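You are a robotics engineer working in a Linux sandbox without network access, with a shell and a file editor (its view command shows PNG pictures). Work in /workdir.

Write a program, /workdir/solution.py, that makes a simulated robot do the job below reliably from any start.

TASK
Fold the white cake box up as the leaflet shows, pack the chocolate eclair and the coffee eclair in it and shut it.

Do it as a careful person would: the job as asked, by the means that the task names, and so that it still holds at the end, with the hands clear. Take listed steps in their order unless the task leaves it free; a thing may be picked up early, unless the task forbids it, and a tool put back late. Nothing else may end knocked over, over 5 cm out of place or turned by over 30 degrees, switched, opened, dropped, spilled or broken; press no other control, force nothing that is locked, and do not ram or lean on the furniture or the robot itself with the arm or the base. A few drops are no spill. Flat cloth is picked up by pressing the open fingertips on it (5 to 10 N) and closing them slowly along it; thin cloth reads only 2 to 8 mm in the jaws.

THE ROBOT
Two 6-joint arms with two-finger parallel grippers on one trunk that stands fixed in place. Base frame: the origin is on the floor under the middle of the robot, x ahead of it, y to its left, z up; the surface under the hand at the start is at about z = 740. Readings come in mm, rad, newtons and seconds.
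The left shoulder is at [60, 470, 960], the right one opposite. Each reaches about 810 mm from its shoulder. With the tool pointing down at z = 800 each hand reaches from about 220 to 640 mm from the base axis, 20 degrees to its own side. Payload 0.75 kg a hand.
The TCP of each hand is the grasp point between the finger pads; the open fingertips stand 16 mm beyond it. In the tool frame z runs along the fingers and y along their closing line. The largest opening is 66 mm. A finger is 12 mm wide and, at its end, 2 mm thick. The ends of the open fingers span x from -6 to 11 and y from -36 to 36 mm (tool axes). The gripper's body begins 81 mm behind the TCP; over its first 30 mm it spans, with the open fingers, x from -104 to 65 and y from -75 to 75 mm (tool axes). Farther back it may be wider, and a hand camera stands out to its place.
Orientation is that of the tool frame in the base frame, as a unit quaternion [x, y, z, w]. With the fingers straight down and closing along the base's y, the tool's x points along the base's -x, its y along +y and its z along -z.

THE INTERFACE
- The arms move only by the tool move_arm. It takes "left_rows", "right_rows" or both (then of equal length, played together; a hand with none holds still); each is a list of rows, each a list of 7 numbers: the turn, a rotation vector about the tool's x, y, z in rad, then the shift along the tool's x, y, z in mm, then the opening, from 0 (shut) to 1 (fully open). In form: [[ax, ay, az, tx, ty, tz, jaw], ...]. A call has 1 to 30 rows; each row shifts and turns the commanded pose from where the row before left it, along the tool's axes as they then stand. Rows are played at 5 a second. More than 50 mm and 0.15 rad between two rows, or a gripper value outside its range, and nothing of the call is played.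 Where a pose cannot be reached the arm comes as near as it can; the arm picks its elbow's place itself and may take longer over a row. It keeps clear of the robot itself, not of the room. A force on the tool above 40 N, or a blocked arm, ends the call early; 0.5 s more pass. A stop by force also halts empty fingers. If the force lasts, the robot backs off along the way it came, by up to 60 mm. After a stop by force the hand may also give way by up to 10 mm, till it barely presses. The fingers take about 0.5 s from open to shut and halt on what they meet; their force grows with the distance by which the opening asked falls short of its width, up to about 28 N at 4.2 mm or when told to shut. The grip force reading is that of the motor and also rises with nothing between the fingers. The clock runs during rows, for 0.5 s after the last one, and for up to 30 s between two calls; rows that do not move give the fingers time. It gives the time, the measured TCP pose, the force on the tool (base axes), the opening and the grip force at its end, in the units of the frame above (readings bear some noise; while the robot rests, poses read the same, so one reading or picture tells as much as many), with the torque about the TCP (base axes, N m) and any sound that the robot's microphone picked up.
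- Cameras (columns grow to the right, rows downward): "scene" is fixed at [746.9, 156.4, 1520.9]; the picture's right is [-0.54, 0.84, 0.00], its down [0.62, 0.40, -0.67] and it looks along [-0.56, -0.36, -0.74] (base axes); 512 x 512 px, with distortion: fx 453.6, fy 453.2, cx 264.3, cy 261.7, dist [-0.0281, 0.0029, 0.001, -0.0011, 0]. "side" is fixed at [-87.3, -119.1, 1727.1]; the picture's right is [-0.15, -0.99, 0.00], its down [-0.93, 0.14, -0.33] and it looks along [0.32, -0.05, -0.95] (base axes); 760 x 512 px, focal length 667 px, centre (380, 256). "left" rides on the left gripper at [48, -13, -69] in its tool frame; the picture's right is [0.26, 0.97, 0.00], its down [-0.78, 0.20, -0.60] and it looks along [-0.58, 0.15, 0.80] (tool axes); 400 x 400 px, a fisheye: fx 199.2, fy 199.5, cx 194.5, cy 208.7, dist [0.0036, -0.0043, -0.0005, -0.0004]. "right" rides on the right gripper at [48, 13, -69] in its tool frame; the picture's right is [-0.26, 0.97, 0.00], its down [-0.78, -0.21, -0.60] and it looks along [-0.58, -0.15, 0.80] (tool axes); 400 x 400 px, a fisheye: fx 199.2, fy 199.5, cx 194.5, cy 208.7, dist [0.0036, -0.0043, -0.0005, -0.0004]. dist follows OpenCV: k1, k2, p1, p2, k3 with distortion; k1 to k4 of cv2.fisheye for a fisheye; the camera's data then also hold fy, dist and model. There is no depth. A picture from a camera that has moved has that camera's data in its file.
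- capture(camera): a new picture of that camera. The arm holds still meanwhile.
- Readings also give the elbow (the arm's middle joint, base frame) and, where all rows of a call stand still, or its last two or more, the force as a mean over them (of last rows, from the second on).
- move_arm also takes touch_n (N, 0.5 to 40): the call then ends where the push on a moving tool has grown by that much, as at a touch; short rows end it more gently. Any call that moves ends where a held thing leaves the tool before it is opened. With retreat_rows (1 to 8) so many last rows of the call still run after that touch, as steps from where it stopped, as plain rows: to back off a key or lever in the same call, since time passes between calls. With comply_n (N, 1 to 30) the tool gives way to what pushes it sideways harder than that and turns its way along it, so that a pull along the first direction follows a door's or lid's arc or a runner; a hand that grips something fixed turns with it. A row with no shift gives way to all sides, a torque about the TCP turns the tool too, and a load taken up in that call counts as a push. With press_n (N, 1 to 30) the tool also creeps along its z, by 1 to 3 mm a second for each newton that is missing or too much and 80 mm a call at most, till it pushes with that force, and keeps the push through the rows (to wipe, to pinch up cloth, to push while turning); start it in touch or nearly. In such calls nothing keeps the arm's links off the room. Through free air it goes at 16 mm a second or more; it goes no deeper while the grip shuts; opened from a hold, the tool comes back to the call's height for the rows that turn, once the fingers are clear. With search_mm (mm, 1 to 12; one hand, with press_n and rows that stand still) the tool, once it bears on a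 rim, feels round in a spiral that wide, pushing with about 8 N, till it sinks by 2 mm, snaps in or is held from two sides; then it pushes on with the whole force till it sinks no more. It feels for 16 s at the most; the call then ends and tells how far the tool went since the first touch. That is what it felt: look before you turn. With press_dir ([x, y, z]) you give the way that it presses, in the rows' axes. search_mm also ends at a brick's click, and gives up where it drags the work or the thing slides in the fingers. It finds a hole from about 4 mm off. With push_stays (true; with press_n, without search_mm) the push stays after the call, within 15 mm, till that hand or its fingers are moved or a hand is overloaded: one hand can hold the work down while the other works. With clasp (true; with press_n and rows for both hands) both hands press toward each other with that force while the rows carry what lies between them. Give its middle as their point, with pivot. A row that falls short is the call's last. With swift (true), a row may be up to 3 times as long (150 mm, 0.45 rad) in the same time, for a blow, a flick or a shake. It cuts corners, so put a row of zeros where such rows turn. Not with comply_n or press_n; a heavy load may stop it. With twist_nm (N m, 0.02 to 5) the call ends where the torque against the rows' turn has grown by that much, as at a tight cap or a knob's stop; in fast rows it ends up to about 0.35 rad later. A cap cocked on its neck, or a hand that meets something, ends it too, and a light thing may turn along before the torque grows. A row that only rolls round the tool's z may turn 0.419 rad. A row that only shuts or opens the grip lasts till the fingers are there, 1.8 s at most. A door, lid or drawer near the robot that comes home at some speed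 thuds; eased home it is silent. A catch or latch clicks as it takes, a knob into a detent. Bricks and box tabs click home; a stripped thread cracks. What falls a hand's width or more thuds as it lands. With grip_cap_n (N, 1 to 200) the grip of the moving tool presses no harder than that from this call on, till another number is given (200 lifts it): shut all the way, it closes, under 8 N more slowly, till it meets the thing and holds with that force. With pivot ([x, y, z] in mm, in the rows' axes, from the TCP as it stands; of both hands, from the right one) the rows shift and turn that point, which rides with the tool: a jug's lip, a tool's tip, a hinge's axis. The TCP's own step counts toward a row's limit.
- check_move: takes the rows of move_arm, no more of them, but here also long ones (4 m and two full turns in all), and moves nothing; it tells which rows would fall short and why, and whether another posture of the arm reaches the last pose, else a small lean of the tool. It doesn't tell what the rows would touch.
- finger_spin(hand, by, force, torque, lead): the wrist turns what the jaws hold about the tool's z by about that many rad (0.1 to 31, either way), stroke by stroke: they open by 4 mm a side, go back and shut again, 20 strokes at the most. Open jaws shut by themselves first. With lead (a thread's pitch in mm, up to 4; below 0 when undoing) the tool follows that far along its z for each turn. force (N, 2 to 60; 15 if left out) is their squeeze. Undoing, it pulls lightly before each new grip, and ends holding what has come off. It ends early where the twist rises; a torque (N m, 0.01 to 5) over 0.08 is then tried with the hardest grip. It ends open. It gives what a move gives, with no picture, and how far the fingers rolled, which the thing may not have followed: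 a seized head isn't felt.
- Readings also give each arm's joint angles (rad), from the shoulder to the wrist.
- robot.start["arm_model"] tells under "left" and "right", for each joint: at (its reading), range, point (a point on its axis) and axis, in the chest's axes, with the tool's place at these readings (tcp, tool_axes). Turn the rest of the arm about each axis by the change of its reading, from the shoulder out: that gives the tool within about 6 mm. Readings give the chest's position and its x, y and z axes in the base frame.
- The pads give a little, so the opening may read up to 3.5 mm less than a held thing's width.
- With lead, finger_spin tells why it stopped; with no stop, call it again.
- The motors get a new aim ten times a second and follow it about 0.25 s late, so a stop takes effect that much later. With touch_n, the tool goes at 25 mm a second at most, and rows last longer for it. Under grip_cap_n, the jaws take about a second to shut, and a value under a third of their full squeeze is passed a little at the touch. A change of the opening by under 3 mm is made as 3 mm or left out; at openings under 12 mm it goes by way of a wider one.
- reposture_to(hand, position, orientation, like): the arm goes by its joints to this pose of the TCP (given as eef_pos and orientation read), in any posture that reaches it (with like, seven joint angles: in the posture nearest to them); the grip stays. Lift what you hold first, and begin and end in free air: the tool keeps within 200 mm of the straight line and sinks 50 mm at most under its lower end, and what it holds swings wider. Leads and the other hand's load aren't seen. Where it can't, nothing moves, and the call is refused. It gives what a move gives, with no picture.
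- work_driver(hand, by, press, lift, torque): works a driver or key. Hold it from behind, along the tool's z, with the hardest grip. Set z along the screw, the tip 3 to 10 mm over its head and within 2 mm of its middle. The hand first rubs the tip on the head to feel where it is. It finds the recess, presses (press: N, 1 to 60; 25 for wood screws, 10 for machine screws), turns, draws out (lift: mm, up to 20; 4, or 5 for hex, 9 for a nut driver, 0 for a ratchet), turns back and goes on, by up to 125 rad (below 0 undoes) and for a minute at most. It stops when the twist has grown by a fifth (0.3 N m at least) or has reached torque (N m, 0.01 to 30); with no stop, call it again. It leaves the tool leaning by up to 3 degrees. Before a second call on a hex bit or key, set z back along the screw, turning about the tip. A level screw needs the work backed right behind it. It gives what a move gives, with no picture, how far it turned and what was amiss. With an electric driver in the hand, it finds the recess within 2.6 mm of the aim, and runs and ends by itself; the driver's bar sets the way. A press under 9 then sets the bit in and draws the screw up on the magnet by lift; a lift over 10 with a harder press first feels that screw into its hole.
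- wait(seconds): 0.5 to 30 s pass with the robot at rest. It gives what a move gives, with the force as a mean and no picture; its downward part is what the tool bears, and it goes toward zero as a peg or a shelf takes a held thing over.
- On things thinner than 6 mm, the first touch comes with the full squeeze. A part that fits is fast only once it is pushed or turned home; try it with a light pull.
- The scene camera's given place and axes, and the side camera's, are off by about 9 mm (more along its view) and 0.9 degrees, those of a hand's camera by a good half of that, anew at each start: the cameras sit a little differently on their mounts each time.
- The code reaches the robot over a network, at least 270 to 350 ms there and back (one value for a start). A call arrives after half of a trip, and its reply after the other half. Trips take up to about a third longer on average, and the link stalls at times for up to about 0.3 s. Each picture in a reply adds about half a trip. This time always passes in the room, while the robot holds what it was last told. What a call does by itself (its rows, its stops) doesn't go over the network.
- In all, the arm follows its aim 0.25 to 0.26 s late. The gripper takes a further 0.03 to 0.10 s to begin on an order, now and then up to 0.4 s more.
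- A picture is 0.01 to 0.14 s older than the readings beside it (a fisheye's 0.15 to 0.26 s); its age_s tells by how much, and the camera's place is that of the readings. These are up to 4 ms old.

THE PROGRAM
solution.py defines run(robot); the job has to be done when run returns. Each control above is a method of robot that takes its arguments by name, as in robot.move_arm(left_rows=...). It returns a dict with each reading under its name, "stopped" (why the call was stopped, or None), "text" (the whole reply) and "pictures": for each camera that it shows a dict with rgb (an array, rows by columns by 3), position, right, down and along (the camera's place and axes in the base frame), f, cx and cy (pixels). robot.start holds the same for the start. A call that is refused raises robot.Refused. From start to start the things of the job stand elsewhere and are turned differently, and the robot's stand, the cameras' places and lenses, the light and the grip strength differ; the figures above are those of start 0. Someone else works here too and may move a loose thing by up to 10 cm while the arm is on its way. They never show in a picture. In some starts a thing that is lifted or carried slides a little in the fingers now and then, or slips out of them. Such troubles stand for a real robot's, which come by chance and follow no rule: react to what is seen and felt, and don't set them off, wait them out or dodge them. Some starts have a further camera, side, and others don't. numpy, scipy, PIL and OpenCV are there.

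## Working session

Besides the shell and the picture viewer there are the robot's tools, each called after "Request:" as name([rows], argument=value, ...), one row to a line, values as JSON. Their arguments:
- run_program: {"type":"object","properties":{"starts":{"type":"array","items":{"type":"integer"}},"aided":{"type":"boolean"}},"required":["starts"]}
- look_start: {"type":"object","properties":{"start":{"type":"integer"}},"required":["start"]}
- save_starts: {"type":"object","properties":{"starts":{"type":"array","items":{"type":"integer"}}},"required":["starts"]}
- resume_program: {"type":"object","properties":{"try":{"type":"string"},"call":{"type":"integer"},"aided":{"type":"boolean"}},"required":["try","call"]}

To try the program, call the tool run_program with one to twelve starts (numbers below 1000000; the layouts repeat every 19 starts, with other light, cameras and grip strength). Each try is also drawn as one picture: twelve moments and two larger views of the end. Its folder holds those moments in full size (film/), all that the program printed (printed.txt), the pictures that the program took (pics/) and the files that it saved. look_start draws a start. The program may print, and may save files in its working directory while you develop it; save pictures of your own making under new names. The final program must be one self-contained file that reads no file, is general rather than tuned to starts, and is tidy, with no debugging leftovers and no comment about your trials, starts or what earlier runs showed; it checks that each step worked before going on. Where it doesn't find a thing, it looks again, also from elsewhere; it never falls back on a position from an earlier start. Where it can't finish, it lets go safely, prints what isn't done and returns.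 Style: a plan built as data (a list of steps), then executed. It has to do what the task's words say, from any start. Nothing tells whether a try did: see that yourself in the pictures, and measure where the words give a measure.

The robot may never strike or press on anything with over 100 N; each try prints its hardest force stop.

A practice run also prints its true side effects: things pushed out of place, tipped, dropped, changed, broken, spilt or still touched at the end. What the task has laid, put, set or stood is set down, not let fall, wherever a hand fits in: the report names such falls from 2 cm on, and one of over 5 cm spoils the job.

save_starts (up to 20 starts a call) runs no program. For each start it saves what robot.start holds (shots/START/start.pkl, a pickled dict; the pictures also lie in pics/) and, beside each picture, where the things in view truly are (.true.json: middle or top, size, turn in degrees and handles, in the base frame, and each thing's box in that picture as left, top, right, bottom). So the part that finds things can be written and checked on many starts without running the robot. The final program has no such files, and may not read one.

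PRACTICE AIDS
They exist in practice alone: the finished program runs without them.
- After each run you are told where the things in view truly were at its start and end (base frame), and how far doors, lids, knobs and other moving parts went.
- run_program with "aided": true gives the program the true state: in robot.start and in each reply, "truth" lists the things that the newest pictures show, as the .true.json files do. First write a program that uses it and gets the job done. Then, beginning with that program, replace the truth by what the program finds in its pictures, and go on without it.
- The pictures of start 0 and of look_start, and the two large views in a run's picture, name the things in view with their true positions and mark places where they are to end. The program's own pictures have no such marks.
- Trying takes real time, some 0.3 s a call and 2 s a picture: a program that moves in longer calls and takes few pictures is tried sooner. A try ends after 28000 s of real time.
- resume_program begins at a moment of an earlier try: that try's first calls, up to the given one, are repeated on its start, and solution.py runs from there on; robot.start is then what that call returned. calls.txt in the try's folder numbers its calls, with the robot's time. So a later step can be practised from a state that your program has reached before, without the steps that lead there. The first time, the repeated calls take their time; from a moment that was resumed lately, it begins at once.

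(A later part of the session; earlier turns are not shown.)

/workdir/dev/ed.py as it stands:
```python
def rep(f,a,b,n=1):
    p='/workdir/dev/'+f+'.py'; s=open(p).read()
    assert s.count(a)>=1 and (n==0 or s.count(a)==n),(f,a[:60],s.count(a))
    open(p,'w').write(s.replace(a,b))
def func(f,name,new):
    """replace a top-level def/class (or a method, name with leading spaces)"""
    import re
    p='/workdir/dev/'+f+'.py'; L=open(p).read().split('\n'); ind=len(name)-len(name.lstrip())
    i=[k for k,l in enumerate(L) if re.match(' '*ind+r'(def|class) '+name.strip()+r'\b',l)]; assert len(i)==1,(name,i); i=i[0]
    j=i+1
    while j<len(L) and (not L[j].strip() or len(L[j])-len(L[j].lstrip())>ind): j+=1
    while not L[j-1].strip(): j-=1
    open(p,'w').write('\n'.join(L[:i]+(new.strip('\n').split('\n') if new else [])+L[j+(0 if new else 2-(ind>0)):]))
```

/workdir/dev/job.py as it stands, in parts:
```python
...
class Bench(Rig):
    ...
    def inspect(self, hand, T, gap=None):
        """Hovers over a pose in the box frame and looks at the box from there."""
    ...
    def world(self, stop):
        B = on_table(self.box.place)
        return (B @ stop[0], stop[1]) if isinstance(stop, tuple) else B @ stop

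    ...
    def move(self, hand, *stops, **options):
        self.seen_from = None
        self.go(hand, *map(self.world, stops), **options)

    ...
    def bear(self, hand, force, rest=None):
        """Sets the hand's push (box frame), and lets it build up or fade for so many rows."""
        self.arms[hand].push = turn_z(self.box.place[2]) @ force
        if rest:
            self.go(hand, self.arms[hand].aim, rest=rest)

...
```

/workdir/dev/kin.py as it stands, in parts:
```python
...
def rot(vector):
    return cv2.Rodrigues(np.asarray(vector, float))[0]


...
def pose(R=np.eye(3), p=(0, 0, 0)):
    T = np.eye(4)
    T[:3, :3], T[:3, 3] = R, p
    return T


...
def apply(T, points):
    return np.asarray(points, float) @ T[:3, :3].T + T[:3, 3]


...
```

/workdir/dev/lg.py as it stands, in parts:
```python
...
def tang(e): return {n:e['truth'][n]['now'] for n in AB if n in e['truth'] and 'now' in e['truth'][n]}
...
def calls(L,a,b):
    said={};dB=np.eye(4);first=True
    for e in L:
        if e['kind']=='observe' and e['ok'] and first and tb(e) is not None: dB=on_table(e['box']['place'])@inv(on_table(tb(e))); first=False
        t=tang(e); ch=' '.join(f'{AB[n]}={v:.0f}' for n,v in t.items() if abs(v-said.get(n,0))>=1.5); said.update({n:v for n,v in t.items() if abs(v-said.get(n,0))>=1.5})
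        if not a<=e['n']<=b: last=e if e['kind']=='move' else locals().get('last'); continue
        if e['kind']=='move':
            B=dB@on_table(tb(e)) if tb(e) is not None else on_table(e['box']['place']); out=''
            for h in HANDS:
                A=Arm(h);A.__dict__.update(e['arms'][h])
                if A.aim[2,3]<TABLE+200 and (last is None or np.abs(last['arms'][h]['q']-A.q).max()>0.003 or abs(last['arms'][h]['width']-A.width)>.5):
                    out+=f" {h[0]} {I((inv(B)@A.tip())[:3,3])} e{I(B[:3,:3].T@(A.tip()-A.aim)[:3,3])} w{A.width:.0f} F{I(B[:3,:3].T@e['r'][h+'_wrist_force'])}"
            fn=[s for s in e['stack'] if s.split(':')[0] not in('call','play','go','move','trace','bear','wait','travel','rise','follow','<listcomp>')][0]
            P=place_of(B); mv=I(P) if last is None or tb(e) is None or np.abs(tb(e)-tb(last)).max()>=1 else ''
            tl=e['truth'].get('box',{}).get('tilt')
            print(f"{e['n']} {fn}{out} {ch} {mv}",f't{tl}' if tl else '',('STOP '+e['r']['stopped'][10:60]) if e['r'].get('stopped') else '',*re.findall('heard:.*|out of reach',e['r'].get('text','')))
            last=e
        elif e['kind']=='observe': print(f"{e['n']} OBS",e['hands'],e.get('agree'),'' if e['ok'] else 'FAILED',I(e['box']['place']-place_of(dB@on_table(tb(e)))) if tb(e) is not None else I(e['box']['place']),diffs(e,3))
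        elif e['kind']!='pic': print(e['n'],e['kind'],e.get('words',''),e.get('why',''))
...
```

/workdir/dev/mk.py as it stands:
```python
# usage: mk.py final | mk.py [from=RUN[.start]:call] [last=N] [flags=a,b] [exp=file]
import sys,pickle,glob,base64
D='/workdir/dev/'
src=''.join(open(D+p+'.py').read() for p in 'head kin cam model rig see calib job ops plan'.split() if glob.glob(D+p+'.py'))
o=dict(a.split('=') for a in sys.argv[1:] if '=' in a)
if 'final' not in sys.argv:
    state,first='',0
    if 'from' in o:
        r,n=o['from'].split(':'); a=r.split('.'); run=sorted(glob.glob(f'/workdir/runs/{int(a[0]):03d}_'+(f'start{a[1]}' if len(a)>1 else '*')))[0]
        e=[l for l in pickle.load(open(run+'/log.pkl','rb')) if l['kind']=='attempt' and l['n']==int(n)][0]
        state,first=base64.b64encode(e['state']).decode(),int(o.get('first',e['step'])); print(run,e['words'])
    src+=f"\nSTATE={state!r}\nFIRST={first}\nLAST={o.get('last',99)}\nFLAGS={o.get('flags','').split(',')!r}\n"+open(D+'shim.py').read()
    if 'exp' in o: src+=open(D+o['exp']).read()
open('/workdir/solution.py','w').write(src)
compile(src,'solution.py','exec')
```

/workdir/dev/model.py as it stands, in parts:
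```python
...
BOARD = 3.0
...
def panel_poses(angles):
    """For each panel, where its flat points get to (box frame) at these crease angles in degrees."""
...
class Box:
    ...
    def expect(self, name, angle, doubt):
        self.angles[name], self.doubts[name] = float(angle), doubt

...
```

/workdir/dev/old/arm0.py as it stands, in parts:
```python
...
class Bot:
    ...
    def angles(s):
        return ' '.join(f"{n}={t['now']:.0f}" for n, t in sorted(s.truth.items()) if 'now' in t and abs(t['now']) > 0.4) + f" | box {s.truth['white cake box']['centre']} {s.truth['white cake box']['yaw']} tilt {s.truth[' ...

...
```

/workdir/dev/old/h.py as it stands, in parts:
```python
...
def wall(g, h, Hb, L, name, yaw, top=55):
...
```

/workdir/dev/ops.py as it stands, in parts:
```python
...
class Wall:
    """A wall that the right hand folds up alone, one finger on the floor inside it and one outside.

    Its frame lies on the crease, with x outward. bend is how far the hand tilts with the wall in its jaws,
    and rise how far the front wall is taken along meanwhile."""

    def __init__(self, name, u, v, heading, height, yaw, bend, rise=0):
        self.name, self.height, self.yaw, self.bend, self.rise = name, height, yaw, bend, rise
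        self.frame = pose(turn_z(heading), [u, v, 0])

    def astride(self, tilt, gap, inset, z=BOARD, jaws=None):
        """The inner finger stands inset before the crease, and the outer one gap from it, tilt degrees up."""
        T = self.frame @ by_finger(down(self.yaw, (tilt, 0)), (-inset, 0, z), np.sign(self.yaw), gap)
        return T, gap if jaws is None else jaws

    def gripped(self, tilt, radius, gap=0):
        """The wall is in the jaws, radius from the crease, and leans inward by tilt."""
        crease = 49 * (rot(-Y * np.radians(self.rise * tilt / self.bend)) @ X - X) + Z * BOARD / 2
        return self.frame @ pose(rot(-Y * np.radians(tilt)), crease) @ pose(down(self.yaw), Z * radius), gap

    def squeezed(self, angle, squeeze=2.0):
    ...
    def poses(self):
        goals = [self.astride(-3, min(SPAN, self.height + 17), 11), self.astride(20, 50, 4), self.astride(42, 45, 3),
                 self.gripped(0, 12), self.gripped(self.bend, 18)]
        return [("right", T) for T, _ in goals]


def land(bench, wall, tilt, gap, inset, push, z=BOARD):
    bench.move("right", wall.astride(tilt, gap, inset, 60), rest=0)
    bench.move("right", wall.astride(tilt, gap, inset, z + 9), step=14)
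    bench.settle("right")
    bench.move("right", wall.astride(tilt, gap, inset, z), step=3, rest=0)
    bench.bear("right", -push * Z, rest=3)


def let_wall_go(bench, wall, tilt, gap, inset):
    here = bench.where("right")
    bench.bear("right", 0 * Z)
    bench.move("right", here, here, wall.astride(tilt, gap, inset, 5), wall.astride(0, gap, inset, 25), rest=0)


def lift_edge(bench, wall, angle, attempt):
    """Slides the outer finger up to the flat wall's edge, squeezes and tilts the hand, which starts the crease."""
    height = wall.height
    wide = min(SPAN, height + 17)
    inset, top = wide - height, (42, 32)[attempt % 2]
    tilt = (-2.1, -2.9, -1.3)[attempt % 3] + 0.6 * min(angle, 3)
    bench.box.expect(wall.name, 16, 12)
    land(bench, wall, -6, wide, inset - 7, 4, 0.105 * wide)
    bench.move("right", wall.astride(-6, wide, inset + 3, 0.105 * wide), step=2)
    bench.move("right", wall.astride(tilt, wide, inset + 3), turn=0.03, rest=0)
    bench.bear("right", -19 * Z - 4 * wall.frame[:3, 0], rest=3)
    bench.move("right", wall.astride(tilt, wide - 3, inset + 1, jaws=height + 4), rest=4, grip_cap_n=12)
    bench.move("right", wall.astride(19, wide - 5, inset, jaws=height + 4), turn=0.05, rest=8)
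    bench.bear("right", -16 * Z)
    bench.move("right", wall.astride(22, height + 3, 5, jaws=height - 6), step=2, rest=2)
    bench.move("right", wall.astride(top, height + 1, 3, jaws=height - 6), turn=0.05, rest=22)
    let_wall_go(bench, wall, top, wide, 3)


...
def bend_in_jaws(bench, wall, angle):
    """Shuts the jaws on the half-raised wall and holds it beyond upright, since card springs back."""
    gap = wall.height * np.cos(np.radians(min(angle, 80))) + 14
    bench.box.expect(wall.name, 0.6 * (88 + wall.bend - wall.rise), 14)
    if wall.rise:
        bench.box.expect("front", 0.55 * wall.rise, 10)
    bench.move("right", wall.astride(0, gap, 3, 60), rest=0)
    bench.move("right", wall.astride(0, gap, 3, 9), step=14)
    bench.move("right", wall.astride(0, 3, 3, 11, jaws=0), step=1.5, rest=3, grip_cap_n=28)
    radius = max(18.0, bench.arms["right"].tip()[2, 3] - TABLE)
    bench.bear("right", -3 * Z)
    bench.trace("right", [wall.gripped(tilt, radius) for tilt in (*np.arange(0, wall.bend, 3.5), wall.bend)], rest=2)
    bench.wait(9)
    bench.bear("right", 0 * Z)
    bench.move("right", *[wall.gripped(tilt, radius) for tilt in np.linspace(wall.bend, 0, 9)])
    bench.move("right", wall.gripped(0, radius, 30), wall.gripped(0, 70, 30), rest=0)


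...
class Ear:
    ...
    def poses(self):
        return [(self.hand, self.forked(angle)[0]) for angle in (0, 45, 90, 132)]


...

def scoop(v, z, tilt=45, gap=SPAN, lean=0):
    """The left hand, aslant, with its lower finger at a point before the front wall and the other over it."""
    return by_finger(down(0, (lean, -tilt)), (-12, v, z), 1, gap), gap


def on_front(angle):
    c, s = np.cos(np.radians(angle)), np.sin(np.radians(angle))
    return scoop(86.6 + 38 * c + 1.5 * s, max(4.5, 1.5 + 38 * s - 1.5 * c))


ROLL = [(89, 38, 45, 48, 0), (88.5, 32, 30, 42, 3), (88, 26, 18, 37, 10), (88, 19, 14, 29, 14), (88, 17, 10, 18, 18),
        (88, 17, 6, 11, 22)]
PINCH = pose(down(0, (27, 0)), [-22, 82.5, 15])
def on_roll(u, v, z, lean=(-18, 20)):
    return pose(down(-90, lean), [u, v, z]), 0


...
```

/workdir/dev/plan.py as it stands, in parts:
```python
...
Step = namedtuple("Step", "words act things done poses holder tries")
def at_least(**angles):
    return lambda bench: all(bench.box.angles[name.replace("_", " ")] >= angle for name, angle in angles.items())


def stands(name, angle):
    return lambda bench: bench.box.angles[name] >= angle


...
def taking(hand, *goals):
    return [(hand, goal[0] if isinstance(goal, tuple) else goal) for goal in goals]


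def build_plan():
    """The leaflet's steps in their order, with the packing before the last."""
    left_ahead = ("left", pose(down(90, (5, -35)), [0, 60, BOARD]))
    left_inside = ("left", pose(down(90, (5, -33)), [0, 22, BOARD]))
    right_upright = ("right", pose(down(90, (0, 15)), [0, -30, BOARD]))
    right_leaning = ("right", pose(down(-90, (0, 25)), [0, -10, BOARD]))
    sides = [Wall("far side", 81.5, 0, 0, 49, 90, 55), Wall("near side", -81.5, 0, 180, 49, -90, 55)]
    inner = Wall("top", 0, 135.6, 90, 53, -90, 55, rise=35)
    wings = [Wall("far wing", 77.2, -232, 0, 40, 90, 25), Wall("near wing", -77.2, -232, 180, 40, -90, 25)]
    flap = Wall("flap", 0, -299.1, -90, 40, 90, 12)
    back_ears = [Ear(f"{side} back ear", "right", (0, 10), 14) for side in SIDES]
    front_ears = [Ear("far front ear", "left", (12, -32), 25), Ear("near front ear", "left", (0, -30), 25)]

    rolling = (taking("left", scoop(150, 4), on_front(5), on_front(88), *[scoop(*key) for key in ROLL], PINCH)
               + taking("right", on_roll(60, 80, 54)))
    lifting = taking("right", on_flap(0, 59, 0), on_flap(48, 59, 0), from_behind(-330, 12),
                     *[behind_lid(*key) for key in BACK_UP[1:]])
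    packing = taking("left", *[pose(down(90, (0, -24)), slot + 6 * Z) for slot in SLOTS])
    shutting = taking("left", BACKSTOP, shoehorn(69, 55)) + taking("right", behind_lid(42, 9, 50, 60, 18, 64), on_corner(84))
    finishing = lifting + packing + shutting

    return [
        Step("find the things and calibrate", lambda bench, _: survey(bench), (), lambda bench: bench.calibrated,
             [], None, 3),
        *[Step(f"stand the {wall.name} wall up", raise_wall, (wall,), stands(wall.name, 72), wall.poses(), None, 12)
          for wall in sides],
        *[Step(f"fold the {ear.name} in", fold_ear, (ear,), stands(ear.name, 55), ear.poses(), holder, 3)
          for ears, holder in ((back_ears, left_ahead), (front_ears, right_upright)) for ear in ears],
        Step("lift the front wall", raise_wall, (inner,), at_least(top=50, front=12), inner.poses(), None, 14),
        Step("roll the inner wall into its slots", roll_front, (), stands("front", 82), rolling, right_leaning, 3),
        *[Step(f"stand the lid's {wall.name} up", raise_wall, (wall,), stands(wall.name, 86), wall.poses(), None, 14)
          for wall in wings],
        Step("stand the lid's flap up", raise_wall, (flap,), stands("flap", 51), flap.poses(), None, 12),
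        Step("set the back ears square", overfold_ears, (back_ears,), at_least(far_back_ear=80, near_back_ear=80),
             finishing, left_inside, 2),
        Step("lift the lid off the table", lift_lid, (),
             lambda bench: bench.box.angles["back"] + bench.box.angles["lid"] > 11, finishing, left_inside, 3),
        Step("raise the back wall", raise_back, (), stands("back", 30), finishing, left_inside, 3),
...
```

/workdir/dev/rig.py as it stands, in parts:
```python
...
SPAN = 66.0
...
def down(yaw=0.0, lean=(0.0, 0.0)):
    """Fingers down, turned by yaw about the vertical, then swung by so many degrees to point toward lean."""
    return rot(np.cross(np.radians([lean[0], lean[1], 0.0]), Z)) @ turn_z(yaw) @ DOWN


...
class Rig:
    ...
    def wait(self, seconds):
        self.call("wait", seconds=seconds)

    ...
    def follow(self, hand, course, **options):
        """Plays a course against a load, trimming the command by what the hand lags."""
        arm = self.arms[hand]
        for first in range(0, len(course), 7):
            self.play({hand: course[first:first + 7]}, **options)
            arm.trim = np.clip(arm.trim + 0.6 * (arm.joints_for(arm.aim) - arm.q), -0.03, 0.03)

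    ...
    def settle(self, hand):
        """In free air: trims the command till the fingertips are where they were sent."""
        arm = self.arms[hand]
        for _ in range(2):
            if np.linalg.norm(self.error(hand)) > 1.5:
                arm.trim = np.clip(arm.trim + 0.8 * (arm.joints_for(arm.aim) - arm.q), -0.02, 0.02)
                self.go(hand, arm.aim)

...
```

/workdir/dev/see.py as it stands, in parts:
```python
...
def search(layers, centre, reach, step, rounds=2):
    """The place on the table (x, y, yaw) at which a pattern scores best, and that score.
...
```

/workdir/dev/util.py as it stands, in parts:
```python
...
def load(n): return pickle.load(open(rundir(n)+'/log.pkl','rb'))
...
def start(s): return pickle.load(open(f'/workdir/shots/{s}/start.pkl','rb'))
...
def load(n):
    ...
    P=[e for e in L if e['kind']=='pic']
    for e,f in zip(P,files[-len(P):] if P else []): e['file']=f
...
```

```bash
cd /workdir/dev; cat > st.py <<'E'
# st.py RUN [lo hi]: one line per start and step: the outcome of each attempt
exec(open('/workdir/dev/lg.py').read().split("if __name__")[0])
KEY={1:['far side'],2:['near side'],3:['far back ear'],4:['near back ear'],5:['far front ear'],6:['near front ear'],7:['top','inner','front'],8:['front','top'],9:['far wing'],10:['near wing'],11:['flap'],12:['far back ear','near back ear'],13:['back','lid'],14:['back','lid'],17:['back','lid','flap']}
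lo,hi=map(int,sys.argv[2:4]) if len(sys.argv)>2 else (0,99)
for d in sorted(glob.glob(f'/workdir/runs/{int(sys.argv[1]):03d}_*'),key=lambda d:int(re.search(r'start(\d+)',d).group(1))):
    L=pickle.load(open(d+'/log.pkl','rb')); out='';last=-1;stops=0
    for e in L:
        if e['kind']=='attempt':
            stops=0
            if e['step']!=last and lo<=e['step']<=hi: out+=f" |{e['step']}@{e['n']}:"
            last=e['step']
        if e['kind']=='move' and e['r'].get('stopped'): stops+=1
        if e['kind'] in('acted','blocked') and lo<=last<=hi:
            t=tang(e) or (e['box']['angles'] if e['box'] else {})
            out+=' '+('/'.join(f'{t.get(k,0):.0f}' for k in KEY[last]) if last in KEY else 'ok' if e.get('done') else 'no')+('s'*min(stops,3))+(f"({e['why'][:22]})" if 'why' in e else '')
    print(d.split('start')[1],f"{L[-1]['t']:.0f}s",out)
E
python st.py 71 1 2;python st.py 71 7 7; python lg.py 71.4 s 7 7 | head -2
```

```text
0 1349s  |1@39: 10 20 35 46 82s |2@140: 10 18 33 44 82
1 1416s  |1@39: 0 1 1 8 13 31 57sss 81 |2@198: 0 15 32 55 83
3 1259s  |1@38: 8 19 35 57ss 82 |2@143: 9 14 30 42 81
4 1316s  |1@39: 8 13 30 43 84 |2@130: 0 15 31 43 84
5 1364s  |1@39: 10 22 38 56s 82 |2@129: 10 20 34 45 83
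6 1336s  |1@40: 4 8 22 37 58s 81 |2@167: 9 17 32 44 82
8 1408s  |1@59: 7 9s 10 19 34 56s 80 |2@224: 9 20 35 58 81
9 1338s  |1@38: 8 17 34 46 82 |2@138: 10 18 33 43 81
10 1267s  |1@38: 7 15 32 45 83 |2@133: 9 18 34 52 81
11 1369s  |1@38: 7 11s 24 38 59s 82 |2@165: 9 19 34 57s 82
12 1474s  |1@60: 0 7 9 15 32 53 84 |2@205: 9 20 35 56s 83
13 1258s  |1@39: 8 17 33 45 84 |2@139: 21 36 56 82
0 1349s  |7@387: 1/-0/-0 1/0/-0 1/-0/-0 -0/8/-0 -0/22/-0 0/35/-0 1/49/-0 1/68/1 1/73/1 1/74/1 1/74/1 1/74/0 1/74/1 1/74/1
1 1416s  |7@381: 1/4/-0 0/11/-0 -0/22/-0 0/36/-0 1/52/-0 1/68/1 1/73/1 1/74/0 1/74/1 1/74/1 1/74/1 1/74/0 1/74/0 1/74/1
3 1259s  |7@337: 1/0/-0 0/-0/-0 0/11/-0 -0/13/-0 0/14/-0 0/14/-0 0/14/-0 -0/17/-0 -0/31/-0 0/47/-0 1/68/1 1/73/1 1/73/1 1/73/1
4 1316s  |7@351: 1/-0/-0 0/-0/-0 1/0/-0 0/-0/-0 1/-0/-0 0/-0/-0 0/0/-0 1/-0/-0 1/-0/-0 1/0/-0 0/-0/-0 0/-0/-0 1/-0/-0 1/-0/-0
5 1364s  |7@374: 1/0/-0 -0/9/0 0/19/-0 -0/34/-0 0/48/-0 1/71/1 1/73/0 1/73/0 1/73/1 1/73/1 1/73/1 1/73/0 1/73/1 1/73/1
6 1336s  |7@370: 0/-0/-0 1/-0/-0 1/0/-0 0/-0/-0 1/-0/-0 1/-0/-0 1/-0/-0 0/-0/-0 1/-0/-0 1/-0/-0 1/-0/-0 1/-0/-0 1/-0/-0 1/-0/-0
8 1408s  |7@448: 1/-0/-0 1/-0/-0 1/-0/0 -0/8/-0 1/22/-0 1/33/-0 1/50/-0 1/68/1 1/73/0 1/73/0 1/73/0 1/74/1 1/74/1 1/74/0
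9 1338s  |7@340: 0/-0/-0 1/-0/-0 1/-0/-0 1/-0/-0 1/-0/-0 1/-0/-0 0/-0/-0 1/-0/-0 1/0/-0 1/-0/-0 1/-0/-0 1/-0/-0 1/-0/-0 1/-0/-0
10 1267s  |7@338: 1/-0/-0 1/-0/-0 1/0/-0 0/4/-0 0/20/-0 -0/34/-0 1/50/-0 1/71/1 1/73/1 1/74/0 1/74/0 1/74/1 1/74/0 1/74/1
11 1369s  |7@368: 1/-0/-0 1/-0/-0 1/-0/-0 1/-0/-0 1/-0/-0 1/-0/-0 1/-0/-0 1/-0/-0 1/-0/-0 0/-0/-0 0/-0/-0 1/-0/-0 1/-0/-0 1/-0/-0
12 1474s  |7@428: 1/-0/-0 0/-0/-0 1/-0/-0 0/-0/-0 0/-0/-0 1/-0/-0 0/-0/-0 1/-0/-0 1/-0/-0 1/-0/-0 0/-0/-0 0/-0/-0 1/0/-0 0/-0/-0
13 1258s  |7@319: 0/-0/-0 1/-0/-0 1/-0/-0 1/-0/-0 1/-0/-0 1/1/-0 1/-0/-0 1/-0/-0 1/-0/-0 1/-0/-0(out of the right hand') 1/-0/-0(out of the right hand') 1/-0/-0(out of the right hand') 1/-0/-0(out of the right hand') 1/-0/-0(out of the right hand')
[351] 764s 7.0 lift the front wall |  | 374,-170,7    
[377] 822s 7.1 lift the front wall |  | 376,-180,7    
```

```bash
cd /workdir/dev; python lg.py 71.4 130 200 | grep -E "lift_edge|lift_fur|attempt" | cut -c1-110 | head -24;  python lg.py 71.4 377 415 | grep -E "lift_edge|lift_fur|attempt" | cut -c1-110;  python lg.py 71.0 440 545 | grep -E "lift_edge|lift_fur|bend_in|attempt" | cut -c1-110 | tail -32
```

```text
130 attempt stand the near side wall up 
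140 lift_edge:1257 r -107,-1,0 e-13,-1,-3 w66 F-12,-12,12    
141 lift_edge:1258 r -99,-2,-0 e-4,-2,-2 w66 F-6,-9,4  452,-238,-13  
142 lift_edge:1259 r -98,-2,-0 e-3,-2,-2 w65 F-7,-4,20    
143 lift_edge:1260 r -97,-2,-0 e-1,-2,-2 w62 F-7,-8,18    
144 lift_edge:1261 r -92,-2,9 e2,-2,-4 w54 F-4,-3,16    
145 lift_edge:1263 r -88,-1,9 e5,-2,-4 w43 F0,-5,12  443,-237,-13  
146 lift_edge:1264 r -82,-1,16 e5,-3,-4 w42 F-2,-4,13  441,-236,-13  
153 attempt stand the near side wall up 
159 lift_edge:1257 r -104,0,1 e-9,0,-2 w66 F-10,-11,10    
160 lift_edge:1258 r -103,0,-0 e-8,0,-2 w66 F-9,-8,8    
161 lift_edge:1259 r -101,-1,-1 e-4,-1,-2 w65 F-7,-4,22  447,-236,-13  
162 lift_edge:1260 r -99,-1,-1 e-3,-2,-3 w60 F-6,-7,20  446,-235,-13  
163 lift_edge:1261 r -96,-0,11 e-1,-1,-2 w58 F-3,-1,21 ns=27 447,-236,-13  
164 lift_edge:1263 r -100,-0,11 e2,-1,-2 w52 F-3,-3,20    
165 lift_edge:1264 r -101,-1,14 e1,-1,-2 w46 F-5,-3,16 ns=35   
172 attempt stand the near side wall up 
178 lift_further:1274 r -103,-1,1 e-2,-2,-2 w48 F-6,-7,17  450,-236,-13  
179 lift_further:1276 r -96,-1,18 e-2,-1,-1 w45 F-3,-4,15 ns=58   
180 lift_further:1276    
187 attempt stand the near side wall up 
194 lift_further:1274 r -100,-1,1 e-1,-2,-2 w43 F-6,-8,16  454,-235,-13  
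195 lift_further:1276 r -94,0,16 e-1,-1,-1 w35 F-1,-3,16 ns=77   
196 lift_further:1276 r -93,-0,16 e-1,-1,-0 w35 F-4,-5,17    
377 attempt lift the front wall 
383 lift_edge:1257 r -7,154,-2 e-3,-0,-5 w66 F13,21,-7  375,-172,6  
384 lift_edge:1258 r -6,153,-4 e-3,-2,-6 w66 F13,20,-6  375,-173,6  
385 lift_edge:1259 r -6,153,-3 e-3,-2,-5 w66 F-1,2,8    
386 lift_edge:1260 r -6,153,-3 e-3,-3,-5 w65 F2,5,12    
387 lift_edge:1261 r -4,155,8 e-3,-3,-5 w58 F7,11,8 top=13 in=13 375,-176,7  
388 lift_edge:1263 r -4,157,7 e-4,-6,-7 w46 F6,5,6 top=0 in=-0 375,-177,7  
389 lift_edge:1264 r -3,155,11 e-3,-7,-7 w46 F3,2,7  375,-176,7  
396 attempt lift the front wall 
403 lift_edge:1257 r -2,154,-1 e-2,0,-4 w66 F14,18,-6  376,-181,7  
404 lift_edge:1258 r -2,154,-1 e-2,0,-3 w66 F14,17,-7    
405 lift_edge:1259 r -3,154,-3 e-4,-2,-5 w66 F10,16,8  376,-183,7  
406 lift_edge:1260 r -3,155,-3 e-4,-3,-5 w64 F-5,-4,11  375,-185,7  
407 lift_edge:1261 r -2,150,8 e-2,-6,-5 w56 F6,7,9  376,-184,7  
408 lift_edge:1263 r -1,146,8 e-1,-8,-6 w47 F7,5,6  376,-177,7  
409 lift_edge:1264 r 0,141,15 e0,-8,-6 w46 F0,-2,15    
473 attempt lift the front wall 
480 lift_edge:1257 r -5,153,-0 e-5,1,-4 w66 F11,21,-3    
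481 lift_edge:1258 r -6,154,-2 e-6,-1,-5 w66 F10,18,-4  354,-165,1  
482 lift_edge:1259 r -5,153,-1 e-5,-2,-4 w66 F6,14,13  354,-166,1  
483 lift_edge:1260 r -5,153,-2 e-6,-3,-4 w65 F-7,-7,18    
484 lift_edge:1261 r -4,151,10 e-4,-3,-3 w61 F3,5,17 top=11 in=24   
485 lift_edge:1263 r -4,159,10 e-4,-3,-4 w49 F4,5,12  354,-168,1  
486 lift_edge:1264 r -3,153,16 e-3,-3,-5 w48 F1,-1,12 in=45 354,-166,1  
493 attempt lift the front wall 
500 lift_further:1274 r -4,159,-1 e-4,-2,-4 w46 F10,15,3  353,-170,1  
501 lift_further:1276 r -3,153,16 e-2,0,-2 w37 F-2,-3,12 top=6 in=63 354,-171,1  
502 lift_further:1276    
509 attempt lift the front wall 
516 lift_further:1274 r -3,155,-1 e-3,-3,-4 w41 F-1,1,5 in=38 354,-175,1  
517 lift_further:1276 r -0,146,11 e-0,-3,-5 w30 F-1,-3,14 top=7 in=85   
518 lift_further:1276    
525 attempt lift the front wall 
526 bend_in_jaws:1286 r -1,158,61 e-1,-1,1 w54 F-5,-10,3    
527 bend_in_jaws:1287 r -1,158,11 e-1,-1,2 w54 F-0,1,5    
528 bend_in_jaws:1288 r -2,143,18 e-1,3,7 w4 F10,15,0 nfe=65 top=5 in=78 355,-182,1  
529 bend_in_jaws:1291 r -0,123,39 e-3,-2,-1 w4 F2,2,4 nfe=69 fr=10 top=9 in=114 bk=3 353,-189,2 t4 
530 bend_in_jaws:1292 r -2,123,37 e-4,-3,-3 w4 F-1,1,4  353,-190,2 t4 
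531 bend_in_jaws:1294 r -2,141,21 e-2,-2,2 w2 F-8,-13,4 nfe=66 fr=3 top=4 in=83 bk=-0 353,-183,1  
532 bend_in_jaws:1295 r -1,145,73 e-2,-2,1 w30 F-0,0,-7 fr=1 top=1 in=68 353,-187,1  
538 attempt lift the front wall 
539 bend_in_jaws:1286 r -1,152,63 e-1,-1,3 w41 F1,2,4    
540 bend_in_jaws:1287 r -1,152,12 e-1,-1,3 w41 F1,2,4    
541 bend_in_jaws:1288 r -2,141,14 e-2,-1,3 w3 F9,15,0 top=4 in=82 353,-195,1  
542 bend_in_jaws:1291 r 0,125,38 e-3,-3,-1 w2 F2,3,4 nfe=72 fr=8 top=8 in=124 bk=4 352,-203,2 t6 
543 bend_in_jaws:1292 r -0,125,37 e-5,-4,-3 w2 F-0,1,4  351,-204,2 t5 
544 bend_in_jaws:1294 r -1,140,20 e-3,-2,1 w2 F-9,-12,3 nfe=66 fr=3 top=3 in=83 bk=1 352,-194,1 t1 
545 bend_in_jaws:1295 r -0,141,72 e-1,-1,0 w30 F3,4,-7 fr=1 top=1 in=73   
```

```bash
cd /workdir/dev
cat > /tmp/e.py <<'E'
exec(open('/workdir/dev/ed.py').read())
rep('ops','''    Its frame lies on the crease, with x outward. bend is how far the hand tilts with the wall in its jaws,
    and rise how far the front wall is taken along meanwhile."""

    def __init__(self, name, u, v, heading, height, yaw, bend, rise=0):
        self.name, self.height, self.yaw, self.bend, self.rise = name, height, yaw, bend, rise
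''','''    Its frame lies on the crease, with x outward. bend is how far the hand tilts with the wall in its jaws."""

    def __init__(self, name, u, v, heading, height, yaw, bend):
        self.name, self.height, self.yaw, self.bend = name, height, yaw, bend
''')
rep('ops','''        crease = 49 * (rot(-Y * np.radians(self.rise * tilt / self.bend)) @ X - X) + Z * BOARD / 2
        return self.frame @ pose(rot(-Y * np.radians(tilt)), crease) @ pose(down(self.yaw), Z * radius), gap
''','''        return self.frame @ pose(rot(-Y * np.radians(tilt)), Z * BOARD / 2) @ pose(down(self.yaw), Z * radius), gap
''')
rep('ops','''    bench.box.expect(wall.name, 0.6 * (88 + wall.bend - wall.rise), 14)
    if wall.rise:
        bench.box.expect("front", 0.55 * wall.rise, 10)
''','''    bench.box.expect(wall.name, 0.6 * (88 + wall.bend), 14)
''')
func('ops','lift_edge','''def lift_edge(bench, wall, angle, attempt):
    """Slides the outer finger up to the flat wall's edge, squeezes, pulls and tilts, which starts the crease."""
    wide = min(SPAN, wall.height + 17)
    inset, jaws = wide - wall.height, wall.height + 4
    tilt = (-2.1, -2.9, -1.3)[attempt % 3] + 0.6 * min(angle, 3)
    top = 37 if wall.name == "top" else 29
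    bench.box.expect(wall.name, 14, 10)
    land(bench, wall, -6, wide, inset - 7, 4, 0.105 * wide)
    bench.move("right", wall.astride(-6, wide, inset + 3, 0.105 * wide), step=2)
    bench.move("right", wall.astride(tilt, wide, inset + 3), turn=0.03, rest=0)
    bench.bear("right", -21 * Z - 4 * wall.frame[:3, 0], rest=3)
    bench.bear("right", -21 * Z - 9 * wall.frame[:3, 0])
    bench.move("right", wall.astride(tilt, wide - 3, inset + 1, jaws=jaws), rest=4, grip_cap_n=13)
    bench.move("right", wall.astride(19, wide - 5, inset, jaws=jaws), turn=0.05, rest=2)
    bench.move("right", wall.astride(top, wide - 6, inset + 2, jaws=jaws), turn=0.03, rest=18)
    let_wall_go(bench, wall, top, wide, inset + 2)
''')
rep('ops','''def scoop(v, z,''','''def on_inner(front, inner, gap, off=0.0):
    """The inner wall is between the left hand's jaws."""
    frame = panel_poses({"front": front, "top": inner})["inner"]
    return frame @ pose(rot(-X * np.pi / 2) @ down(0, (15, 0)), [-8, 164 + off, BOARD / 2]), gap


def lift_front(bench, attempt):
    """Lifts the front wall by the inner wall till it stays off the table, so that a finger fits under it."""
    bench.inspect("left", on_inner(0, 60, 0, 20)[0], 34)
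    front, inner = max(0.0, bench.box.angles["front"]), bench.box.angles["top"]
    bench.box.expect("front", 22, 12)
    bench.box.expect("top", inner, 8)
    bench.move("left", on_inner(front, inner, 34, 55), rest=0)
    bench.move("left", on_inner(front, inner, 34), step=12)
    bench.settle("left")
    bench.move("left", on_inner(front, inner, 0), rest=3, grip_cap_n=28)
    arc = [on_inner(front + (45 - front) * t, inner + (52 - inner) * t, 0) for t in np.linspace(0, 1, 21)]
    bench.follow("left", [bench.world(goal) for goal in arc])
    bench.wait(7)
    bench.move("left", on_inner(35, 55, 0), on_inner(26, inner, 0), step=3, rest=0)
    bench.move("left", on_inner(26, inner, 34), on_inner(26, inner, 34, 55), rest=0)
    bench.inspect("left", scoop(170, 0)[0], SPAN)


def scoop(v, z,''')
rep('plan','inner = Wall("top", 0, 135.6, 90, 53, -90, 55, rise=35)','inner = Wall("top", 0, 135.6, 90, 53, -90, 32)')
rep('plan','[0, -10, BOARD]))','[0, 3, BOARD]))')
rep('plan','''rolling = (taking("left", scoop(150, 4), on_front(5), on_front(88), *[scoop(*key) for key in ROLL], PINCH)
               + taking("right", on_roll(60, 80, 54)))''','''rolling = (taking("left", on_inner(0, 60, 0), on_inner(45, 52, 0), scoop(150, 4), on_front(5), on_front(88))
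               + taking("left", *[scoop(*key) for key in ROLL], PINCH) + taking("right", on_roll(60, 80, 54)))''')
rep('plan','''        Step("lift the front wall", raise_wall, (inner,), at_least(top=50, front=12), inner.poses(), None, 14),
''','''        Step("lift the inner wall's edge", raise_wall, (inner,), stands("top", 54), inner.poses(), None, 14),
        Step("lift the front wall off the table", lift_front, (), stands("front", 15), rolling, right_leaning, 3),
''')
rep('st','7:[\'top\',\'inner\',\'front\'],8:[\'front\',\'top\'],9:[\'far wing\'],10:[\'near wing\'],11:[\'flap\'],12:[\'far back ear\',\'near back ear\'],13:[\'back\',\'lid\'],14:[\'back\',\'lid\'],17:',"7:['top','inner'],8:['front','top','inner'],9:['front','top'],10:['far wing'],11:['near wing'],12:['flap'],13:['far back ear','near back ear'],14:['back','lid'],15:['back','lid'],18:")
E
python /tmp/e.py && python - <<'E'
exec(open('/workdir/dev/util.py').read())
print(on_inner(0,60,0)[0],on_inner(45,52,0)[0], scoop(150,4)[0])
E
python mk.py from=71.4:351 last=9 flags=angles,place,eclair; sed -n '365,385p' ../runs/071_start4/calls.txt; python - <<'E'
exec(open('/workdir/dev/util.py').read())
L=load('71.4'); print([(e['n'],e['t'],e.get('control')) for e in L if 349<=e['n']<=353])
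E
```

```text
[[ -1.    0.    0.3  -8. ]
 [ -0.1   0.9  -0.5 149.8]
 [ -0.2  -0.5  -0.8  26.1]
 [  0.    0.    0.    1. ]] [[ -1.    0.    0.3  -8. ]
 [  0.    1.    0.1 117.8]
 [ -0.3   0.1  -1.   64.3]
 [  0.    0.    0.    1. ]] [[ -1.    0.    0.  -12. ]
 [  0.    0.7  -0.7 126.7]
 [  0.   -0.7  -0.7  27.3]
 [  0.    0.    0.    1. ]]
/workdir/runs/071_start4 lift the front wall
365 794.9 s move_arm
366 796.5 s move_arm
367 798.5 s move_arm
368 802.6 s move_arm
369 804.5 s move_arm
370 811.2 s move_arm
371 815.1 s move_arm
372 816.7 s move_arm
373 818.4 s move_arm
374 818.8 s capture
375 819.4 s capture
376 819.9 s capture
377 821.9 s wait
378 823.4 s move_arm
379 825.3 s move_arm
380 826.5 s move_arm
381 828.0 s move_arm
382 829.7 s move_arm
383 831.9 s move_arm
384 833.3 s move_arm
385 835.0 s move_arm
[(349, 757.5, 'move_arm'), (350, 759.2, 'move_arm'), (351, 764.3, 'move_arm'), (351, 764.3, None), (352, 771.7, 'move_arm'), (353, 773.4, 'move_arm')]
```

```bash
cd /workdir; grep -E "^(349|350|351|352) " runs/071_start4/calls.txt
```

```text
349 757.5 s move_arm
350 759.2 s move_arm
351 764.3 s move_arm
352 771.7 s move_arm
```

Request:
resume_program(try="071_start4", call=351, aided=true)

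```text
start 4: the program ran to its end; ended at 1189 s after 214 calls; force stops 1, the hardest at 40 N; side effects: none; picture: runs/072_start4/film.png
truly, at the start (base frame, mm): white cake box middle [461.0, -240.0, 741.0], turned 164.0 degrees; chocolate eclair middle [530.0, 117.0, 756.0], turned 178.0 degrees; white cake box inside top [461.0, -242.0, 743.0], turned 164.0 degrees; coffee eclair middle [455.0, 120.0, 756.0], turned 178.0 degrees; white cake box back wall middle [431.0, -347.0, 741.0], turned to -0.0 degrees (shut 90.0, open 0.0); white cake box right back ear middle [329.0, -317.0, 741.0], turned to 0.0 degrees (shut 90.0, open 0.0); white cake box right side middle [359.0, -211.0, 741.0], turned to 0.0 degrees (shut 90.0, open 0.0); white cake box left back ear middle [533.0, -375.0, 741.0], turned to 0.0 degrees (shut 90.0, open 0.0); white cake box left side middle [563.0, -269.0, 741.0], turned to 0.0 degrees (shut 90.0, open 0.0); white cake box lid middle [402.0, -449.0, 741.0], turned to 0.0 degrees (shut 90.0, open 0.0); white cake box right lid wing middle [309.0, -426.0, 741.0], turned to 0.0 degrees (shut 90.0, open 0.0); white cake box front wall middle [492.0, -133.0, 741.0], turned to -0.0 degrees (shut 90.0, open 0.0); white cake box right front ear middle [390.0, -103.0, 741.0], turned to -0.0 degrees (shut 90.0, open 0.0); white cake box left lid wing middle [493.0, -478.0, 741.0], turned to 0.0 degrees (shut 90.0, open 0.0); white cake box wall top middle [500.0, -106.0, 741.0], turned to -0.0 degrees (shut 90.0, open 0.0); cake box leaflet middle [729.0, -290.0, 873.0], turned -89.0 degrees
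truly, at the end (base frame, mm): white cake box middle [355.0, -138.0, 742.0], turned 175.0 degrees; chocolate eclair middle [530.0, 117.0, 756.0], turned 178.0 degrees; white cake box inside top [355.0, -140.0, 743.0], turned 175.0 degrees; coffee eclair middle [455.0, 120.0, 756.0], turned 178.0 degrees; white cake box wall top middle [363.0, -55.0, 791.0], turned to 86.9 degrees (shut 90.0, open 0.0); white cake box inner wall middle [363.0, -59.0, 767.0], turned to 92.3 degrees (shut 90.0, open 0.0); white cake box front wall middle [363.0, -52.0, 766.0], turned to 89.4 degrees (shut 90.0, open 0.0); white cake box right front ear middle [311.0, -50.0, 766.0], turned to 89.6 degrees (shut 90.0, open 0.0); white cake box left front ear middle [416.0, -60.0, 766.0], turned to 89.6 degrees (shut 90.0, open 0.0); white cake box right side middle [274.0, -131.0, 766.0], turned to 89.1 degrees (shut 90.0, open 0.0); white cake box left side middle [437.0, -146.0, 766.0], turned to 89.1 degrees (shut 90.0, open 0.0); white cake box right back ear middle [292.0, -222.0, 767.0], turned to 76.4 degrees (shut 90.0, open 0.0); white cake box left back ear middle [402.0, -232.0, 767.0], turned to 77.9 degrees (shut 90.0, open 0.0); white cake box back wall middle [345.0, -249.0, 742.0], turned to -0.2 degrees (shut 90.0, open 0.0); small baking tray middle [493.0, 118.0, 745.0], turned 178.0 degrees; white cake box lid middle [336.0, -355.0, 741.0], turned to 0.2 degrees (shut 90.0, open 0.0)
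truly, parts that move: white cake box back wall turns from 90 (shut) to 0 (open) degrees: -0 at the start, -1.7 to 0.4 on the way, -0.2 at the end; white cake box right back ear turns from 90 (shut) to 0 (open) degrees: 0 at the start, -10.1 to 130.9 on the way, 76.4 at the end; white cake box right side turns from 90 (shut) to 0 (open) degrees: 0 at the start, 0 to 140.9 on the way, 89.1 at the end; white cake box left back ear turns from 90 (shut) to 0 (open) degrees: 0 at the start, -12.9 to 133.3 on the way, 77.9 at the end; white cake box left side turns from 90 (shut) to 0 (open) degrees: 0 at the start, 0 to 142.3 on the way, 89.1 at the end; white cake box lid turns from 90 (shut) to 0 (open) degrees: 0 at the start, -0.2 to 0.5 on the way, 0.2 at the end; white cake box right lid wing turns from 90 (shut) to 0 (open) degrees: 0 at the start, 0 to 0.2 on the way, 0.1 at the end; white cake box front wall turns from 90 (shut) to 0 (open) degrees: -0 at the start, -0.2 to 92.2 on the way, 89.4 at the end
stopped for practice
```

```bash
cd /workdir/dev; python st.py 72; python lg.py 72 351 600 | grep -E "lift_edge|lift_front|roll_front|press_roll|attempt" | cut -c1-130
```

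```text
4 1189s  |7@351: 13/-1 20/-0 20/16 31/22s 40/26 |8@469: 22/38/23 |9@490: 89/87ss |10@565:
351 attempt lift the inner wall's edge Traceback (most recent call last):
  File "/workdir/dev/lg.py", line 47, in <module>
    elif len(a)>2: calls(load(a[1]),int(a[2]),int(a[3]))
                   ~~~~~^^^^^^^^^^^^^^^^^^^^^^^^^^^^^^^^
  File "/workdir/dev/lg.py", line 35, in calls
    P=place_of(B); mv=I(P) if last is None or tb(e) is None or np.abs(tb(e)-tb(last)).max()>=1 else ''
                              ^^^^
UnboundLocalError: cannot access local variable 'last' where it is not associated with a value
```

```bash
cd /workdir/dev; python - <<'E'
exec(open('/workdir/dev/ed.py').read())
rep('lg',"said={};dB=np.eye(4);first=True","said={};dB=np.eye(4);first=True;last=None\n    st=[e for e in L if e['kind']=='attempt']\n    if st and 'dB' in pickle.loads(st[-1]['state'])['mark']: dB=pickle.loads(st[-1]['state'])['mark']['dB']; first=False")
rep('lg',"last=e if e['kind']=='move' else locals().get('last')","last=e if e['kind']=='move' else last")
E
python lg.py 72 351 600 | grep -E "lift_edge|lift_front|roll_front|press_roll|attempt" | cut -c1-130
```

```text
351 attempt lift the inner wall's edge 
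364 lift_edge:1255 r -4,155,-2 e-4,-1,-6 w65 F14,21,-6  374,-168,6  
365 lift_edge:1256 r -3,154,-4 e-3,-1,-5 w65 F14,19,-6    
366 lift_edge:1257 r -3,154,-4 e-4,-3,-6 w65 F9,15,12  374,-169,6  
367 lift_edge:1259 r -3,155,-3 e-3,-2,-5 w62 F-1,3,15    
368 lift_edge:1260 r -1,153,9 e-3,-4,-4 w60 F8,12,14 top=13 in=13 375,-171,7  
369 lift_edge:1261 r -1,148,17 e-2,-4,-4 w58 F5,9,12 top=32 in=15 374,-173,6  
376 attempt lift the inner wall's edge 
383 lift_edge:1255 r -2,153,2 e-2,1,-1 w66 F14,20,-7    
384 lift_edge:1256 r -2,153,1 e-2,0,-1 w66 F14,18,-6    
385 lift_edge:1257 r -2,153,-3 e-2,-5,-6 w66 F9,13,10  375,-180,6  
386 lift_edge:1259 r -3,153,-4 e-2,-6,-6 w64 F-0,3,15    
387 lift_edge:1260 r -2,154,8 e-2,-7,-5 w59 F9,13,10 top=28 in=8 375,-183,6  
388 lift_edge:1261 r -1,148,17 e-2,-7,-4 w58 F6,9,9 top=42 in=12 374,-184,6  
395 attempt lift the inner wall's edge 
411 attempt lift the inner wall's edge 
429 attempt lift the inner wall's edge 
469 attempt lift the front wall off the table 
474 lift_front:1400 l -8,175,78 e-0,2,1 w34 F-0,1,4    
475 lift_front:1401 l -10,150,29 e-2,2,1 w34 F-6,9,5    
478 lift_front:1403 l -6,151,26 e2,2,-1 w2 F-5,6,4 top=42 in=22 360,-141,-6  
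479 lift_front:1405 l -7,145,37 e1,3,-3 w2 F-6,9,0 fr=12 top=40   
480 lift_front:1405 l -4,135,51 e2,3,-3 w2 F-7,11,-2 fr=27 top=36 360,-141,-5  
481 lift_front:1405 l -4,120,62 e2,3,-3 w2 F-6,14,0 ns=72 nfe=68 fr=42 in=20 360,-140,-5  
482 lift_front:1406    
483 lift_front:1407 l -4,131,53 e2,1,2 w2 F11,-17,-6 nfe=63 fr=30 top=38 in=22   
484 lift_front:1408 l -6,129,109 e-1,-2,2 w34 F3,-3,-7 fr=22   
490 attempt roll the inner wall into its slots 
491 roll_front:1448 l -15,165,75 e-2,-1,2 w66 F1,-0,5  361,-140,-5  
492 roll_front:1449 l -15,127,35 e-2,0,1 w66 F-7,7,6    
494 roll_front:1451 l -10,101,30 e3,-0,1 w66 F-8,8,6    
495 roll_front:1452 l -10,99,37 e3,1,-3 w66 F4,-5,-10 fr=27   
496 roll_front:1452 l -12,95,47 e1,5,-5 w66 F2,-1,-12 ns=70 nfe=65 fr=40   
497 roll_front:1452 l -11,81,59 e2,2,-1 w66 F-11,13,1 fs=82 ffe=85 nfe=79 fr=66   
498 roll_front:1452 l -12,68,64 e1,2,2 w66 F-10,14,3 ffe=89 nfe=98 fr=86   
499 roll_front:1454 l -10,71,59 e3,-1,4 w48 F2,1,5 ffe=97 nfe=105 fr=91 top=35   
500 roll_front:1454 l -11,69,53 e3,-2,6 w46 F-9,11,5 ns=75 ffe=96 nfe=107 top=41 in=28   
501 roll_front:1454 l -10,68,49 e3,-2,7 w43 F-7,12,7 ns=79 ffe=101 nfe=110 top=47 in=33   
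502 roll_front:1454 l -10,68,46 e3,-2,11 w40 F-9,17,14 ns=82 ffe=104 in=45   
503 roll_front:1454 l -9,68,46 e4,-2,14 w38 F-12,21,22 nfe=109 top=45 in=51   
504 roll_front:1454 l -9,70,44 e4,-4,22 w34 F-1,4,2 r -0,1,2 e2,-0,-1 w51 F2,1,3 ns=85 ffe=101 nfe=106 top=32 in=71   STOP  row 4 
505 roll_front:1454 l -12,76,25 e3,-2,3 w28 F-3,6,7 r -1,5,3 e2,-1,-0 w51 F6,4,10 fs=88 ns=88 ffe=89 nfe=89 fr=88 top=79 in=64 361
506 roll_front:1454 l -13,79,22 e2,-3,4 w18 F0,0,-1 r -1,5,3 e2,-0,-0 w51 F1,2,2 top=81 in=82   STOP  row 5 (left hand): the held 
507 roll_front:1454 l -14,80,20 e1,-2,2 w18 F8,-14,-1 r -1,5,3 e1,-1,-0 w51 F2,2,11 in=85   
508 roll_front:1454 l -14,80,21 e-0,-5,4 w14 F-4,7,3 top=78 in=91 360,-143,-6  
509 roll_front:1455 l -14,83,22 e7,-2,7 w9 F0,5,6 r -1,4,3 e-1,1,-0 w51 F-0,0,13 fr=90 top=70 in=109 359,-142,-5  
510 roll_front:1460 r -1,4,3 e-1,0,-0 w51 F-2,-1,-0    
511 roll_front:1462 r 2,-17,71 e1,-0,-2 w51 F7,8,-7  358,-141,-5  
512 roll_front:1464 r 60,51,106 e-2,-1,-4 w0 F-2,-2,1    
516 press_roll:1432 l -13,83,22 e7,-1,7 w8 F5,-12,10 r 58,78,65 e-2,-2,-3 w0 F-11,-12,4    
519 press_roll:1434 r 59,80,53 e-1,-0,-1 w0 F-11,-12,2    
520 press_roll:1435 r 60,80,51 e-0,0,-3 w0 F3,1,28 top=74 in=106  t1 
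521 press_roll:1436 r 59,80,51 e-1,0,-3 w0 F-5,-6,4    
522 press_roll:1437 r 61,80,75 e1,-0,-0 w0 F-1,-1,-8    
523 roll_front:1464 r 62,50,112 e2,-0,2 w0 F13,12,-5    
527 press_roll:1432 r 62,77,70 e2,-1,2 w0 F-12,-11,3    
530 press_roll:1434 r 60,79,53 e-0,1,-1 w0 F4,3,4    
531 press_roll:1435 r 58,78,49 e-2,-0,-5 w0 F-6,-6,29 top=77 in=104  t1 
532 press_roll:1436 r 58,77,49 e-2,-1,-5 w0 F1,0,3   t1 
533 press_roll:1437 r 60,77,72 e0,-1,-3 w0 F-1,-0,-7    
534 roll_front:1464 r 62,51,108 e2,1,-2 w0 F12,13,-4    
538 press_roll:1432 r 58,81,66 e-2,-1,-2 w0 F-12,-13,3  357,-141,-5  
540 press_roll:1434 r 58,82,53 e-1,0,-1 w0 F-3,-3,4    
541 press_roll:1435 l -13,83,21 e6,0,6 w8 F1,1,9 r 59,81,50 e-1,-0,-4 w0 F0,-2,30 top=80 in=100 357,-140,-5 t1  heard: click, clic
542 press_roll:1436 r 59,81,50 e-1,0,-4 w0 F-5,-5,4   t1 
543 press_roll:1437 r 61,82,74 e1,1,-1 w0 F-0,1,-8    
544 roll_front:1469 r 32,-37,115 e2,4,0 w0 F12,9,-4    
545 roll_front:1470 l -16,85,13 e3,3,-2 w30 F0,1,3 r 31,-37,115 e1,4,0 w0 F11,7,-4    
555 press_roll:1432 r 1,80,69 e1,-0,1 w0 F0,1,4    
556 press_roll:1434 r 1,80,56 e1,0,2 w0 F1,3,4    
557 press_roll:1435 r -0,77,48 e-0,-3,-6 w0 F0,-2,28 top=87 in=92   
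558 press_roll:1436    
559 press_roll:1437 r 0,80,74 e0,-0,-1 w0 F2,3,-6    
565 attempt stand the lid's far wing up 
```

```bash
cd /workdir/dev
cat > /tmp/a.py <<'E'
exec(open('/workdir/dev/util.py').read())
for k in [(82,30,15,38,24),(75,52,36,37,27),(80,58,44,35,30),(86,64,52,30,32),(88,70,64,22,34),(89,74,82,17,36),(89,74,98,16,36)]:
    P=panel_poses(dict(front=k[0],top=k[1],inner=k[2]))
    L=apply(P['front'],[0,86.6+k[3],0])[1:];U=apply(P['inner'],[0,142.3+k[4],0])[1:];d=U-L
    print(k,L,U,round(np.degrees(np.arctan2(d[1],-d[0]))),round(np.hypot(*d)))
E
python /tmp/a.py
```

```text
(82, 30, 15, 38, 24) [93.4 38.9] [77.7 76.3] 67 41
(75, 52, 36, 37, 27) [97.6 36.9] [69.9 63.5] 44 38
(80, 58, 44, 35, 30) [94.2 35.7] [60.1 54.7] 29 39
(86, 64, 52, 30, 32) [90.2 31.3] [54.  43.1] 18 38
(88, 70, 64, 22, 34) [88.9 23.4] [55.8 31.3] 13 34
(89, 74, 82, 17, 36) [88.4 18.5] [64.5 20.5] 5 24
(89, 74, 98, 16, 36) [88.4 17.5] [73.9 17.1] -1 14
```

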